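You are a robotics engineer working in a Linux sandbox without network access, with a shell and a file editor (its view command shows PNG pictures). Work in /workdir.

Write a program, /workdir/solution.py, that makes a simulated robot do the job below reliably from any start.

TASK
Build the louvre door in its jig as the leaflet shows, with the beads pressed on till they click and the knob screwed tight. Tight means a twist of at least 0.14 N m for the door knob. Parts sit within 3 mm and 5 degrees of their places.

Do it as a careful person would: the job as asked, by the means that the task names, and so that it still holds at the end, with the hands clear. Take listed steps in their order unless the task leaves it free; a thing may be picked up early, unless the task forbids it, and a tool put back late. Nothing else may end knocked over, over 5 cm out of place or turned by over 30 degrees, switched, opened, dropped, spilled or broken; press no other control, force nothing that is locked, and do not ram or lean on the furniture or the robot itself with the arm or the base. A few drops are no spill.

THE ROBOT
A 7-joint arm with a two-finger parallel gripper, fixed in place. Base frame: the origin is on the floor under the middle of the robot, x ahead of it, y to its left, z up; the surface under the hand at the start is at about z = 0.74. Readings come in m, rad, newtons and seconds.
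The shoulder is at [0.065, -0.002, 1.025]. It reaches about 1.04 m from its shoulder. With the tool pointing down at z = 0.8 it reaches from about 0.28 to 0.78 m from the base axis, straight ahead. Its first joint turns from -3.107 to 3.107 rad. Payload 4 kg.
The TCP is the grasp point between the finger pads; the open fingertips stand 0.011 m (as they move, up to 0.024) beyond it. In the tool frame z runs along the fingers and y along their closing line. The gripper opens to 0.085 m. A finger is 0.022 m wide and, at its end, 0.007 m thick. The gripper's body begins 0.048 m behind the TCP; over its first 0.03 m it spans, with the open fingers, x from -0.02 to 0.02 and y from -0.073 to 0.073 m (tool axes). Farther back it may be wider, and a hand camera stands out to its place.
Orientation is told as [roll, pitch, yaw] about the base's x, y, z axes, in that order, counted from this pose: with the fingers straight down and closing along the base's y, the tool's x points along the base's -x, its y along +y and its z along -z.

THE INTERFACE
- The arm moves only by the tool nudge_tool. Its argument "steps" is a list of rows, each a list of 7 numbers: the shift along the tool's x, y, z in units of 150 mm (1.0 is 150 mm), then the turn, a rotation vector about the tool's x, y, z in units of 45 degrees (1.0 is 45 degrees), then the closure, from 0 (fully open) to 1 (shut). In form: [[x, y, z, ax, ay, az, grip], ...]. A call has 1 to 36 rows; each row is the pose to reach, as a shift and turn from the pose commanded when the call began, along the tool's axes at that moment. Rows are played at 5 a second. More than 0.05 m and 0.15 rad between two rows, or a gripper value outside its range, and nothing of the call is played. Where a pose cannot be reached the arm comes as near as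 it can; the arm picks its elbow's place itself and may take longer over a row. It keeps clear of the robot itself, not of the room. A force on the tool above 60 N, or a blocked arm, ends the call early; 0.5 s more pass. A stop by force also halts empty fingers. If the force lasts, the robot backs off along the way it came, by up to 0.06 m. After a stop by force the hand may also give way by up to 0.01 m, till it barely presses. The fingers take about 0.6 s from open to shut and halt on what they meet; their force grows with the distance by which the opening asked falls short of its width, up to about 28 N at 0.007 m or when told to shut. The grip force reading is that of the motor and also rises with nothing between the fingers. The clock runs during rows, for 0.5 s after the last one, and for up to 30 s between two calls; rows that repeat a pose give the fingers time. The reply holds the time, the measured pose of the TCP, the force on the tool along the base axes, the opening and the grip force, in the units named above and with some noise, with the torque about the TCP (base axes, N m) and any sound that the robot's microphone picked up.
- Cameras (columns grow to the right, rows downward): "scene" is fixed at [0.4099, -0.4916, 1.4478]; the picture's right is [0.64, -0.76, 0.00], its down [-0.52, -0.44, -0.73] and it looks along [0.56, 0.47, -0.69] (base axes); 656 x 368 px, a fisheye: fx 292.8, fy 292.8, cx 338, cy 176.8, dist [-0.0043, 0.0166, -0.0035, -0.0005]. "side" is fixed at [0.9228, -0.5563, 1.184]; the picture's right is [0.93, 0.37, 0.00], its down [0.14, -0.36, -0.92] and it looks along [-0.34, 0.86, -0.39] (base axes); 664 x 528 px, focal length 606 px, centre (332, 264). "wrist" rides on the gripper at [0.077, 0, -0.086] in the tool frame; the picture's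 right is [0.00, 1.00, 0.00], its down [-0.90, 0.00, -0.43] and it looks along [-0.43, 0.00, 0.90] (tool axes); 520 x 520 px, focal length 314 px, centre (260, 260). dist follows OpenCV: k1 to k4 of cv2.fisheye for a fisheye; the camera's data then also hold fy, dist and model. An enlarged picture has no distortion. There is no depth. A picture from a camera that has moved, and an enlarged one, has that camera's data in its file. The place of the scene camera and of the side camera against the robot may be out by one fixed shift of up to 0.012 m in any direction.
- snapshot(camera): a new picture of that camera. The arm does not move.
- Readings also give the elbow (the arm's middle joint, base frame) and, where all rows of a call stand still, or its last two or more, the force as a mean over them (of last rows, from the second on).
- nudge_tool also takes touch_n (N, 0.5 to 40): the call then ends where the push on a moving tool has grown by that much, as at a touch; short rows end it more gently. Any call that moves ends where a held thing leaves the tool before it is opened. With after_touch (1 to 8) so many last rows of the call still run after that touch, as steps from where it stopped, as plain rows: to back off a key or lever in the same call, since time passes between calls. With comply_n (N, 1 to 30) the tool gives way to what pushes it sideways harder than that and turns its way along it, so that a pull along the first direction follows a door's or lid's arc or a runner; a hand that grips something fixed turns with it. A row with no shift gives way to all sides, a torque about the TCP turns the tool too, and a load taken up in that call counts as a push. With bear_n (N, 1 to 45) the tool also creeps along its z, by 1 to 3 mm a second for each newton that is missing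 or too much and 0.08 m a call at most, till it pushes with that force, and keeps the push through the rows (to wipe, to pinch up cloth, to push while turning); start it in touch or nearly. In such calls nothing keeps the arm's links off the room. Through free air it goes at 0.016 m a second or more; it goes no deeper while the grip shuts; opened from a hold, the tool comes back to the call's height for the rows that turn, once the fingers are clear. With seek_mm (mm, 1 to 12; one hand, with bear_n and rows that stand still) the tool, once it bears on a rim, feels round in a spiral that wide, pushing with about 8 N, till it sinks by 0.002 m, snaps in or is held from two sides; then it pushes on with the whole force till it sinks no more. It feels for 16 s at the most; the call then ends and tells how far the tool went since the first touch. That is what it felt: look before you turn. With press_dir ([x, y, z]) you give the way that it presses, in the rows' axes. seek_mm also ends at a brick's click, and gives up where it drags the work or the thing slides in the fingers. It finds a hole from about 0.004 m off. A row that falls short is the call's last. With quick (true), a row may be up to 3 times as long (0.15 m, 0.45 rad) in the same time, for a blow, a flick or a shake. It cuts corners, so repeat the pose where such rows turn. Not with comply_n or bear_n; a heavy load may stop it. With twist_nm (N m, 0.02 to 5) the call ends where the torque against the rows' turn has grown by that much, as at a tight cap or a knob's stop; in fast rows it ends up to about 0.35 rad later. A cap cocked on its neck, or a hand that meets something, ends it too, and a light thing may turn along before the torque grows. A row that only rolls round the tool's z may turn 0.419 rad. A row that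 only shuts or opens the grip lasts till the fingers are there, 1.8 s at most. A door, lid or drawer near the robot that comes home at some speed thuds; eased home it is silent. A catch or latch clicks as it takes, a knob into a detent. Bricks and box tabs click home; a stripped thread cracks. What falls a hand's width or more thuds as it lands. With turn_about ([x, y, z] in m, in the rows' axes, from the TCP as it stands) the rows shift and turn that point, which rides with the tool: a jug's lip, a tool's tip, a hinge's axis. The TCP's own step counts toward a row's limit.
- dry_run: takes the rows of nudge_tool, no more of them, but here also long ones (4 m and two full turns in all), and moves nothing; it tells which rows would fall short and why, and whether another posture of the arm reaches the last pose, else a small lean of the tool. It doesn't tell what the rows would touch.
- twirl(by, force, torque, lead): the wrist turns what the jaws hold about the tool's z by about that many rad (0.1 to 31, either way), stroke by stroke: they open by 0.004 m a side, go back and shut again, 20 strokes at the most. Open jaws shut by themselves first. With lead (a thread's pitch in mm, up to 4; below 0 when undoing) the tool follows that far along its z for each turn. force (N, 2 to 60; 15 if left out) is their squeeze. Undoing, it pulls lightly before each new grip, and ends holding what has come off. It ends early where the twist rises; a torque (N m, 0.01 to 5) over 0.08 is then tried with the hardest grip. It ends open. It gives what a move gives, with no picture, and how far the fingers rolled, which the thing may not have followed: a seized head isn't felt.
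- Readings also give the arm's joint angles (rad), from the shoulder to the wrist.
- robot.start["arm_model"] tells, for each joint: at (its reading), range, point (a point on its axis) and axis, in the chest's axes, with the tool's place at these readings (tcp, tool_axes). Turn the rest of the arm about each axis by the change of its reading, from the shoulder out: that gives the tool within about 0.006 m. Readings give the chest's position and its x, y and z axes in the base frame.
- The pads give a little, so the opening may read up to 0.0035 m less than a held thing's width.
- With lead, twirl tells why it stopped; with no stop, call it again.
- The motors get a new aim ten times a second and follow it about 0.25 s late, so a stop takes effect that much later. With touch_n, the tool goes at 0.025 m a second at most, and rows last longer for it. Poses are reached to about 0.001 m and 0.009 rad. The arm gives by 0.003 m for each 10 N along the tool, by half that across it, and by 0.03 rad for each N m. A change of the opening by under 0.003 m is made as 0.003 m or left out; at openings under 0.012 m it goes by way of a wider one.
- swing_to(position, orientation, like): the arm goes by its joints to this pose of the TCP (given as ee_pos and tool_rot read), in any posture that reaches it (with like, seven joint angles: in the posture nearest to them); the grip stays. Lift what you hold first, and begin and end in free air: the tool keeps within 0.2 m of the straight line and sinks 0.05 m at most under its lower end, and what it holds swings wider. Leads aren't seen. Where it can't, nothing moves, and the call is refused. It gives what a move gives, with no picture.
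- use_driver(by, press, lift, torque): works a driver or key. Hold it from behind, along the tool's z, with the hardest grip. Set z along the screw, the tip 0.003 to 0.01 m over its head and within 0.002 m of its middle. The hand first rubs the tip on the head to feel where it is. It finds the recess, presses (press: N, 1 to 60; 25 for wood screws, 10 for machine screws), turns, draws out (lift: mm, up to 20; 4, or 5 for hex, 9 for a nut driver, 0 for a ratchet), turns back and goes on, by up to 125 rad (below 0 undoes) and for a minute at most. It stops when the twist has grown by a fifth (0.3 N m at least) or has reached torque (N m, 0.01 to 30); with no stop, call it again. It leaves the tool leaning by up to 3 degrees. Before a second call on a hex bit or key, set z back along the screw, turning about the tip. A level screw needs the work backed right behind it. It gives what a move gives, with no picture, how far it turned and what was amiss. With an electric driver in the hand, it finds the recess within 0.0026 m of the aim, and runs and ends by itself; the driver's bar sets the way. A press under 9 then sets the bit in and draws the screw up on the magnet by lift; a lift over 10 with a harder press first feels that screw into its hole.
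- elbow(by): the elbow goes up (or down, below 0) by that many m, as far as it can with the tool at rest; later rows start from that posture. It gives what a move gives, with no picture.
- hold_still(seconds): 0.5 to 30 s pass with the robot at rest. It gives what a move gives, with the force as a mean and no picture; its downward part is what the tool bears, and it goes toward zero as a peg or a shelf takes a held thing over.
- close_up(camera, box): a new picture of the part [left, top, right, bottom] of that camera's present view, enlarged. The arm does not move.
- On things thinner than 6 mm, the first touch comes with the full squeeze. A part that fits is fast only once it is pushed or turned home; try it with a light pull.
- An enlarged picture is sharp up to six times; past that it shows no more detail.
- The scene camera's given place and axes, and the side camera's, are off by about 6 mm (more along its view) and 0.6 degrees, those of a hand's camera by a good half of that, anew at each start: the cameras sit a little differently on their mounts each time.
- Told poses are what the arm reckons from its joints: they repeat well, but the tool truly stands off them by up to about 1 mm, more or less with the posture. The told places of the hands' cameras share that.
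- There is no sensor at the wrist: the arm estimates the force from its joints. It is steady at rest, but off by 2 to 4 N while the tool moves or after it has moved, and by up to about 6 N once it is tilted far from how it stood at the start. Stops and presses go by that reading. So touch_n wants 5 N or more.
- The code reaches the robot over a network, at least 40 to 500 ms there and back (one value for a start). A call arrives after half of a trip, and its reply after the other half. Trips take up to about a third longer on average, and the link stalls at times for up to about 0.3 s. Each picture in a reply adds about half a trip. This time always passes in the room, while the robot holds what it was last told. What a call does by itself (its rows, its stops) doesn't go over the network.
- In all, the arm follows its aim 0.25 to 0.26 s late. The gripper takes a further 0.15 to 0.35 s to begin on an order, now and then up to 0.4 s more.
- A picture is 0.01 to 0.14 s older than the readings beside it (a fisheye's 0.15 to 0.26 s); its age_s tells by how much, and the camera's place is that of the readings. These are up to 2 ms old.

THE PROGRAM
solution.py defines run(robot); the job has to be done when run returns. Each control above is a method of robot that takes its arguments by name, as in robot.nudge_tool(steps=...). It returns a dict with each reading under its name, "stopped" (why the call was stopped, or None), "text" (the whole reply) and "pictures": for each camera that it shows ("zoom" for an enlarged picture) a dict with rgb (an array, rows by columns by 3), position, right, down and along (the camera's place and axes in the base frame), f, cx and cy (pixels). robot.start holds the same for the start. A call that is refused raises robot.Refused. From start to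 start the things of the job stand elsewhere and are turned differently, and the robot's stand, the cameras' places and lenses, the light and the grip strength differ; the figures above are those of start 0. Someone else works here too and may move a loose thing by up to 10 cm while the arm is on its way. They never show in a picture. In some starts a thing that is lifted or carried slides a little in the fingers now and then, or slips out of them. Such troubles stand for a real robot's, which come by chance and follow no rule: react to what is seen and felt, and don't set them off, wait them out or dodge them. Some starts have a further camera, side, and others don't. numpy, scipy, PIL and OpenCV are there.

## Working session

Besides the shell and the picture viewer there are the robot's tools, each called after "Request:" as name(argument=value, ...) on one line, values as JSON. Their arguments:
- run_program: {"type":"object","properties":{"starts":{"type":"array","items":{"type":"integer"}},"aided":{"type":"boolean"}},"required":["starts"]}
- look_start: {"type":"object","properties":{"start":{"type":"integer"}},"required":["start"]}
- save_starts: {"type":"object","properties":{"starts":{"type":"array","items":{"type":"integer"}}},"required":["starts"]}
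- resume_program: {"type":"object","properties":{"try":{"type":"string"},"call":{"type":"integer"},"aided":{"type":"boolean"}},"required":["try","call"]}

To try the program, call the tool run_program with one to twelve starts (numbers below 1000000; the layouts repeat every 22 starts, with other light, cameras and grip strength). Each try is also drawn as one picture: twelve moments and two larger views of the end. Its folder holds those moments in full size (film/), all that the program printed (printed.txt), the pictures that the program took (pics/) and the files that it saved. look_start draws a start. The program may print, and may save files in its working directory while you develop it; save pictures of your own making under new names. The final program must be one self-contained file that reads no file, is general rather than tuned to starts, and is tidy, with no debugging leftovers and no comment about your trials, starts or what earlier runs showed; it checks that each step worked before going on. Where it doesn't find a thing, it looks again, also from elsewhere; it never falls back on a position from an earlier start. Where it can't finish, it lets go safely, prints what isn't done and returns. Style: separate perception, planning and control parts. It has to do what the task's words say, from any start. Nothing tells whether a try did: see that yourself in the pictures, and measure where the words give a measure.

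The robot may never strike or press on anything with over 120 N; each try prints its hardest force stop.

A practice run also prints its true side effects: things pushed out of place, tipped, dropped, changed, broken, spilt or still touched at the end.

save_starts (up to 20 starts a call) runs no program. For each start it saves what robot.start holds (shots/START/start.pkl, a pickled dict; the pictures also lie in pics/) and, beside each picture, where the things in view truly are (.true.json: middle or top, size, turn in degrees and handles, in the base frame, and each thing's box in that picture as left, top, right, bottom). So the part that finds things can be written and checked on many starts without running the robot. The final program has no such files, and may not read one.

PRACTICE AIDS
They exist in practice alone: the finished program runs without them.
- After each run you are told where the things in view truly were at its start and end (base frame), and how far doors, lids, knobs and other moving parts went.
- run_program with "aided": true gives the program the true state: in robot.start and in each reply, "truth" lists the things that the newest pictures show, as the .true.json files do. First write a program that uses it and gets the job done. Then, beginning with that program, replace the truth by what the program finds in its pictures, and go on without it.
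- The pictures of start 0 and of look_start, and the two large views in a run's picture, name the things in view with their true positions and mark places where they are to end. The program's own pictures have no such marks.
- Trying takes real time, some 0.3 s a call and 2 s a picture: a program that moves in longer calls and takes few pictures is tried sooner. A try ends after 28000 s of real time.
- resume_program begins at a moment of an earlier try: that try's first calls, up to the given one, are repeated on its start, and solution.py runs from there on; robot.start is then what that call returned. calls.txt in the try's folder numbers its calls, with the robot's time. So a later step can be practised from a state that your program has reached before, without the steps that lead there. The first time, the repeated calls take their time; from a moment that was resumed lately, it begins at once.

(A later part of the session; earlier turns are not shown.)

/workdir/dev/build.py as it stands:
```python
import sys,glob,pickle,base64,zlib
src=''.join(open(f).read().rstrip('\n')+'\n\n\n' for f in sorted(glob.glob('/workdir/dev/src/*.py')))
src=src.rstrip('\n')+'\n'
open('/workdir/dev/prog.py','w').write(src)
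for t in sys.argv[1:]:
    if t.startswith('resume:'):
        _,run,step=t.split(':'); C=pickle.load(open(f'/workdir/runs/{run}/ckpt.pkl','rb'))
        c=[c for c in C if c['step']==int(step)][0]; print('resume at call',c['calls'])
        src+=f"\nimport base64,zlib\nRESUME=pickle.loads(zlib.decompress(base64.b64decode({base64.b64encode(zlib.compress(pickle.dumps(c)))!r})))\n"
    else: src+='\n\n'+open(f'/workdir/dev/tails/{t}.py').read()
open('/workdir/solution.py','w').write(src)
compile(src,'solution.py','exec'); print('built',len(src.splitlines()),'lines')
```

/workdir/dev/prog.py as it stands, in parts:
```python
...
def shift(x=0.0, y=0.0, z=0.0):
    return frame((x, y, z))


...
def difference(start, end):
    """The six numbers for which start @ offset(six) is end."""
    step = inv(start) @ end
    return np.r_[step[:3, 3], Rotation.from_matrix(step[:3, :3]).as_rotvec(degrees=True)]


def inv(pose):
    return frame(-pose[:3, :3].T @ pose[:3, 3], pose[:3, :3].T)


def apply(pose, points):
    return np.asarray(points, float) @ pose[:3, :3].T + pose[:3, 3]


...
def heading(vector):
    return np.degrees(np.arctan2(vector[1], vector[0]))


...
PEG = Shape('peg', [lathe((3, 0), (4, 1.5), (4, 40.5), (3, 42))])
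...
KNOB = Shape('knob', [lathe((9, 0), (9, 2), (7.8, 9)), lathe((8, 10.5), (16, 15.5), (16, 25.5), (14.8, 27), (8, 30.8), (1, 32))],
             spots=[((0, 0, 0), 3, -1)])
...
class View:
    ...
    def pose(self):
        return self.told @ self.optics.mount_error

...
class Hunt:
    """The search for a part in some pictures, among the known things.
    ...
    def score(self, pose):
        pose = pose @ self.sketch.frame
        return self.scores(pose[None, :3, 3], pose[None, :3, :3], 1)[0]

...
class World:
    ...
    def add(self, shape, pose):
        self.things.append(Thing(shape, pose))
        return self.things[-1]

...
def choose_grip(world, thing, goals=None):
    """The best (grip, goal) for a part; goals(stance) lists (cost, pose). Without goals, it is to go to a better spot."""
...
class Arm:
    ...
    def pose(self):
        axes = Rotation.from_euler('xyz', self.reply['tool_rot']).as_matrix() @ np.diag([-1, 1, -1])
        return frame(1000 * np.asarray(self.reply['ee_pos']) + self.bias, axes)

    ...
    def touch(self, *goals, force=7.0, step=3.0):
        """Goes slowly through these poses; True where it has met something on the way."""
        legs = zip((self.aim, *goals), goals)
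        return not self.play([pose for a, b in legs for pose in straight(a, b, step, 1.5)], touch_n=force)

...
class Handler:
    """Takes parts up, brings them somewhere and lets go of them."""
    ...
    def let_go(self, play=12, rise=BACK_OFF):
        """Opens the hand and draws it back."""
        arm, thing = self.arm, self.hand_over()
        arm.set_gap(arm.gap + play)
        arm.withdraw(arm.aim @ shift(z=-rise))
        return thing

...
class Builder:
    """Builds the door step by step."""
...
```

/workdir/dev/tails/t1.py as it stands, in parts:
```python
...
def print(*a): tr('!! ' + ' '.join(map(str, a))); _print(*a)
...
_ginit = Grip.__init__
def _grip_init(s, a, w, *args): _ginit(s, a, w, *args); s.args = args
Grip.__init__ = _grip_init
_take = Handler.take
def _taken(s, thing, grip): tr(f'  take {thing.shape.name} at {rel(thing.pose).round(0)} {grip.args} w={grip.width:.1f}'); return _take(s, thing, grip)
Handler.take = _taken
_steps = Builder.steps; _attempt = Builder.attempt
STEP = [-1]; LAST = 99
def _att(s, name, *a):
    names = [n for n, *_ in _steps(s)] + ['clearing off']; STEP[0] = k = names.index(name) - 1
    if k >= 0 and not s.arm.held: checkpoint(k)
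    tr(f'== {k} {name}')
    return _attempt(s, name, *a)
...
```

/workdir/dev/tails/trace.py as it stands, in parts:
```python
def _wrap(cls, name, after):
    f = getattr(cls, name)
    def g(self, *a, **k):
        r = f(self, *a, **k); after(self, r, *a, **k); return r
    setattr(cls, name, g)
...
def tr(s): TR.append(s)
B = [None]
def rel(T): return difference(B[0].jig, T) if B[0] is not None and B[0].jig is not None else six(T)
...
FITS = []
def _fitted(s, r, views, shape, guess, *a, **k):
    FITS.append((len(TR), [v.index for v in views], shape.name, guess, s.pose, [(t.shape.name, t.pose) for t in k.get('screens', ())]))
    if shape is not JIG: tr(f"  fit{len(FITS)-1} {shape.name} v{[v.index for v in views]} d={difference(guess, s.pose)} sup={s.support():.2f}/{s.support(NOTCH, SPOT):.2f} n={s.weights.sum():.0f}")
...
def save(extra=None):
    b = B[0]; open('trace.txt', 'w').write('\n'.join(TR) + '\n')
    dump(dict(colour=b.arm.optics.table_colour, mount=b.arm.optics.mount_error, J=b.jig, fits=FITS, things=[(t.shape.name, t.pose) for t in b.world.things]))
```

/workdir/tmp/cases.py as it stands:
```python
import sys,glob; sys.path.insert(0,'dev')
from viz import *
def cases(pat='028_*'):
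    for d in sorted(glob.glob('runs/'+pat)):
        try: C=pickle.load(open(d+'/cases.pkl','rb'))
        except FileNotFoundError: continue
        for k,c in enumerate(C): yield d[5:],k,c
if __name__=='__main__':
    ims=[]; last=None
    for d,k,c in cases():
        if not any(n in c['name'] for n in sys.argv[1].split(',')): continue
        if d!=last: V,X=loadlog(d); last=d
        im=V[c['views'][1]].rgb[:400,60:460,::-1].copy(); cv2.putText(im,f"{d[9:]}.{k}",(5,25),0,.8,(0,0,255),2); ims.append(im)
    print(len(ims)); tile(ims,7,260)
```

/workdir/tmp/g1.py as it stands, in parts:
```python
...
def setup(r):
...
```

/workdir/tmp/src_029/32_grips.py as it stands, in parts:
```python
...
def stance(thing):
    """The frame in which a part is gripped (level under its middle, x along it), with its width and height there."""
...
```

```bash
cd /workdir; python3 - <<'EOF'
def sub(p,a,b):
    s=open(p).read(); assert s.count(a)==1,(p,a,s.count(a)); open(p,'w').write(s.replace(a,b))
sub('dev/tails/trace.py',"def _fitted(s, r, views, shape, guess, *a, **k):\n","QUIET = [False]; HUNTS = []\ndef _fitted(s, r, views, shape, guess, *a, **k):\n    if QUIET[0]: return\n")
sub('dev/tails/trace.py',"J=b.jig, fits=FITS,","J=b.jig, fits=FITS, hunts=HUNTS, table=b.world.table,")
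open('dev/tails/trace.py','a').write('''def where(shape, pose): return f"at={apply(inv(B[0].jig) @ pose, shape.middle).round(1)} up={pose[2, :3].round(2)} yaw={heading((inv(B[0].jig) @ pose)[:3, 2 if shape in (PEG, KNOB) else 0]):.0f}"
_find = Hunt.find
def _found(s):
    QUIET[0] = True; m, p = _find(s); QUIET[0] = False
    HUNTS.append(dict(name=s.shape.name, views=[v.index for v in s.views], known=[(t.shape.name, t.pose) for t in s.known], seats=s.seats, merit=m, pose=p))
    tr(f"  HUNT{len(HUNTS)-1} {s.shape.name} v{HUNTS[-1]['views']} m={m:.2f} " + (f"sc={s.score(p):.2f} {where(s.shape, p)}" if p is not None else ''))
    return m, p
Hunt.find = _found
_wrap(Hunt, 'likeliest', lambda s, r: tr(f"  likely v{[v.index for v in s.views]} " + ' '.join(f"{s.score(p):.2f}@{apply(inv(B[0].jig) @ p, s.shape.middle).round()}" for p in r[:4])))
_choose_drag = choose_drag
def choose_drag(w, t):
    a, b = _choose_drag(w, t); tr(f"  DRAG {t.shape.name} {rel(a)[:3].round()} -> {rel(b)[:3].round()}"); return a, b
''')
sub('dev/tails/t1.py',"def _grip_init(s, a, w, *args): _ginit(s, a, w, *args); s.args = args","def _grip_init(s, a, *args): _ginit(s, a, *args); s.args = args")
sub('dev/tails/t1.py',"tr(f'  take {thing.shape.name} at {rel(thing.pose).round(0)} {grip.args} w={grip.width:.1f}')","tr(f'  TAKE {thing.shape.name} {where(thing.shape, thing.pose)} {tuple(map(float, grip.args))} w={grip.stance.width:.1f}')")
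sub('dev/tails/t1.py',"_steps = Builder.steps;","_leave = Handler.leave\ndef _left(s, spot): tr(f'  LEAVE {where(s.taken.shape, spot)}'); return _leave(s, spot)\nHandler.leave = _left\n_steps = Builder.steps;")
open('dev/tails/x5.py','w').write('''ODDS = {'knob stile': .25, 'plain stile': .25, 'rail': .25, 'peg': .35, 'slat': .25, 'bead': .2, 'knob': .3}
DONE = set()
def _want(name):
    if STEP[0] in DONE: return None
    DONE.add(STEP[0])
    return RNG[0].uniform(10, 500) if RNG[0].random() < ODDS[name] else None
WANT[0] = _want
def _att5(s, name, *a):
    ok = _att(s, name, *a)
    if not ok: tr('!! GAVE UP ' + name); save()
    if not ok and s.arm.held: s.arm.touch(shift(z=-150) @ s.arm.aim); s.handler.let_go()
    if not ok: s.world.things = [t for t in s.world.things if not t.astray]
    return ok or STEP[0] >= 4
Builder.attempt = _att5
''')
EOF
python3 dev/build.py; OMP_NUM_THREADS=1 timeout 560 python3 tmp/g1.py stile,rail,bead,knob
```

```text
built 2042 lines
0.6 bead m=1.33 at=[213.  78.  32.] up=[-0.13 -0.53  0.84] rough (-28, 1.5, 16, 0, -20, -8, 0) goal=[345.6  19.6   7.5] 0.85 free=5 t=4
0.7 bead m=1.25 at=[-18. -14.  48.] up=[-0.1   0.47  0.88] rough (-28, 1.5, 16, 0, 0, 16, 0) goal=[345.6  23.6   7.6] 0.88 free=5 t=0
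1.6 bead m=1.33 at=[158.  87.  34.] up=[-0.09  0.17  0.98] direct (28, 1.5, 16, 0, 0, 0, 0) goal=[  0.  -78.5  30. ] 1.0 free=8 t=0
10.7 bead m=1.07 at=[213.  77.  31.] up=[0.13 0.34 0.93] NONE  goal=  free=8 t=0
15.7 bead m=1.22 at=[ 99. 103.  37.] up=[-0.05 -0.15  0.99] direct (-28, 1.5, 16, 0, 0, 0, 0) goal=[  0.  -78.5  30. ] 1.0 free=4 t=0
15.8 bead m=1.23 at=[137.   4.  46.] up=[-0.3  -0.07  0.95] rough (-28, 1.5, 16, 0, 0, 0, 0) goal=[344.   46.3   7.5] 1.0 free=4 t=0
18.2 bead m=1.33 at=[342.  30.   8.] up=[-0.    0.46  0.89] rough (28, 1.5, 16, 180, -20, 8, 0) goal=[343.8  43.    7.7] 0.89 free=9 t=2
18.3 bead m=1.33 at=[532. -36.   0.] up=[ 0.   -0.81  0.58] rough (28, 1.5, 16, 180, -20, 8, 0) goal=[343.2  72.   10.1] 0.58 free=9 t=9
21.5 bead m=1.28 at=[226.  61.  32.] up=[-0.16  0.56  0.82] NONE  goal=  free=3 t=0
21.6 bead m=1.35 at=[228.  35.  19.] up=[ 0.21 -0.09 -0.97] NONE  goal=  free=3 t=0
3.5 bead m=1.31 at=[270.  63.  27.] up=[-0.07  0.44  0.89] rough (28, 1.5, 16, 0, 0, 16, 0) goal=[344.2  22.6   7.8] 0.9 free=5 t=0
8.7 bead m=1.40 at=[282.  59.  26.] up=[0.13 0.68 0.73] rough (50, 1.5, 16, 180, -40, 16, 0) goal=[344.7  66.2   8.5] 0.73 free=3 t=12
9.5 bead m=1.55 at=[246.  92.  19.] up=[-0.19 -0.01 -0.98] rough (-28, 1.5, 9, 0, -20, -8, 12) goal=[345.6  63.7  13.9] -0.57 free=7 t=16
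9.6 bead m=1.47 at=[278. 205.  -2.] up=[-0.    0.58  0.82] NONE  goal=  free=7 t=0
0.8 knob m=1.18 at=[-358.  143.    1.] up=[ 0.04  0.   -1.  ] rough (0, 7, 20, 180, 30, 8, 0) goal=[-420.4  -21.     4.1] -0.0 free=5 t=7
15.9 knob m=1.02 at=[-76. 175.   8.] up=[0.21 0.   0.98] direct (0, 10, 20, 90, 0, 0, 0) goal=[   0. -101.   36.] 1.0 free=4 t=0
18.4 knob m=0.85 at=[-36. 192.   3.] up=[ 0.93 -0.    0.36] rough (0, 7, 20, 180, 10, 0, 0) goal=[-430.9   -9.7    4.3] 0.0 free=9 t=1
21.7 knob m=1.34 at=[160. 180.   1.] up=[ 0.05 -0.   -1.  ] rough (0, 7, 20, 180, 30, 0, 0) goal=[-491.7   79.8    4.4] -0.0 free=3 t=4
3.6 knob m=1.14 at=[-49.  37.  22.] up=[ 0.07 -0.    1.  ] rough (0, 10, 10, 45, 0, 24, 0) goal=[-508.8  105.   -11.9] 1.0 free=5 t=6
8.8 knob m=1.06 at=[-171.  191.    8.] up=[0.12 0.   0.99] rough (0, 10, 20, 270, -10, 0, 0) goal=[-438.5    6.   -11.7] 1.0 free=3 t=1
9.7 knob m=0.96 at=[-54.  69.  49.] up=[0.16 0.   0.99] direct (0, 10, 20, 180, 0, 0, 0) goal=[   0. -101.   36.] 1.0 free=7 t=0
1.0 knob stile m=1.61 at=[-245.    1.    3.] up=[ 0.   -0.01  1.  ] direct (0, 14, 20, 0, 0, 0, 0) goal=[  0. -88.   0.] 1.0 free=9 t=0
10.0 knob stile m=1.38 at=[-248.  -18.    4.] up=[-0.   -0.01  1.  ] direct (0, 14, 20, 0, 0, 0, 0) goal=[ -0. -88.  -0.] 1.0 free=9 t=0
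2.0 knob stile m=1.58 at=[-158.   -9.   25.] up=[-0.   -0.01  1.  ] direct (0, 14, 20, 0, 0, 0, 0) goal=[  0. -88.   0.] 1.0 free=9 t=0
13.0 plain stile m=1.57 at=[-298.   22.    3.] up=[-0.  0.  1.] direct (0, 14, 20, 0, 0, 0, 0) goal=[ 0. 88.  0.] 1.0 free=9 t=0
2.1 plain stile m=1.19 at=[-69.  92.  31.] up=[ 0.03 -0.1   0.99] direct (65, 14, 20, 0, 0, 0, 0) goal=[ 0. 88. -0.] 1.0 free=9 t=0
13.1 rail m=1.69 at=[-453.   -9.    4.] up=[-0.02 -0.    1.  ] direct (0, 14, 20, 180, 0, 0, 0) goal=[147.  -0.  -0.] 1.0 free=9 t=0
13.2 rail m=1.56 at=[311.  40.  20.] up=[-0.06 -0.33  0.94] direct (-50, 14, 20, 0, -10, 0, 0) goal=[147.  -0.  -0.] 1.0 free=9 t=0
2.2 rail m=1.20 at=[-46.  -2.  24.] up=[-0.03  0.17  0.99] direct (0, 14, 20, 0, 0, 0, 0) goal=[147.   0.  -0.] 1.0 free=9 t=0
2.3 rail m=1.20 at=[139.  24.  29.] up=[-0.05  1.   -0.01] rough (0, 30, 14, 180, 0, 0, 0) goal=[-434.2  -13.6    0. ] 0.82 free=9 t=2
3.0 rail m=1.24 at=[-579.   21.    8.] up=[-0.    1.    0.01] rough (0, 30, 14, 180, 0, 0, 0) goal=[-498.3   23.2    0.2] 0.82 free=9 t=2
6.0 rail m=1.29 at=[-146.    0.   14.] up=[-0.    0.05  1.  ] direct (0, 23, 20, 180, 0, 0, 0) goal=[147.   0.   0.] 1.0 free=9 t=0
6.1 rail m=1.60 at=[437. 188.   3.] up=[0. 0. 1.] rough (25, 14, 20, 180, -40, 0, 0) goal=[-457.7  -29.8  -12.7] 1.0 free=9 t=8
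```

```bash
cd /workdir; cat > tmp/g3.py <<'EOF'
import sys; sys.path.insert(0,'tmp')
from g1 import *
def one3(r):
    w,t,goals,J,free=setup(r); d,k,name,m,P,known=r
    t0=time.time(); g,goal=choose_grip(w,t,goals); how='direct'
    if not g: g,goal=choose_grip(w,t); how='rough' if g else 'NONE'
    t1=time.time()
    try: a,b=choose_drag(w,t); s=f"{difference(J,a).round()} -> {difference(J,b)[:3].round()}"
    except Setback as e: s=str(e)
    return f"{d[9:]}.{k} {name} at={apply(inv(J),t.middle).round()} {how} {(g.args,g.stance.width) if g else ''} t={t1-t0:.0f} drag {s} t={time.time()-t1:.0f}"
keys=sys.argv[1:]
with Pool(2) as p:
    for s in p.imap(one3,[r for r in R if f"{r[0][9:]}.{r[1]}" in keys]): print(s,flush=True)
EOF
OMP_NUM_THREADS=1 timeout 560 python3 tmp/g3.py 15.5 3.2 8.5 9.1 9.2 15.6 10.2 0.2 8.2 10.1
```

```text
0.2 peg at=[-441.  186.   -8.] rough ((0, 2.1, 14, 0, -20, 0, 0), np.float64(42.0)) t=66 drag no way to take the peg t=3
10.1 peg at=[-395.  105.    7.] rough ((7.5, 0.7, 8, 0, 0, 0, 0), np.float64(42.0)) t=23 drag [-395.  105.   36.  100.  150.   -0.] -> [-426.   54.   36.] t=4
10.2 peg at=[-270.  139.   -9.] rough ((7.5, 0.7, 14, 0, 0, 8, -24), np.float64(42.0)) t=73 drag [-270.  139.   19.   32.  177.   -0.] -> [-264.  168.   19.] t=2
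15.5 slat at=[207.  -6.  -2.] NONE  t=52 drag [ 202.   14.   30. -127.  127.   -0.] -> [214. 133.  30.] t=1
15.6 slat at=[143. -13.  38.] rough ((0, 0.7, 14, 180, -10, 8, -12), np.float64(30.0)) t=22 drag no way to take the slat t=8
3.2 slat at=[207. -80.  -2.] NONE  t=69 drag [202. -80.  31. 127. 127.  -0.] -> [214. 160.  31.] t=1
8.2 peg at=[-307.  169.   -9.] rough ((0, 2.1, 14, 180, -10, 0, 0), np.float64(42.0)) t=39 drag no way to take the peg t=3
8.5 slat at=[207. -24.  -2.] NONE  t=62 drag [ 202.  -44.   31. -127. -127.    0.] -> [209. 106.  31.] t=1
9.1 slat at=[212. -31.  -0.] rough ((15, 21, 9, 0, -10, -16, 0), np.float64(6.0)) t=51 drag [ 212.  -31.   34. -123. -132.    0.] -> [210.  59.  34.] t=0
9.2 slat at=[206. -47.   2.] NONE  t=61 drag [ 206.  -47.   34.  127. -127.   -0.] -> [ 206. -107.   34.] t=0
```

```bash
cd /workdir; python3 dev/build.py log trace t1 drop x5
```

```text
built 2196 lines
```

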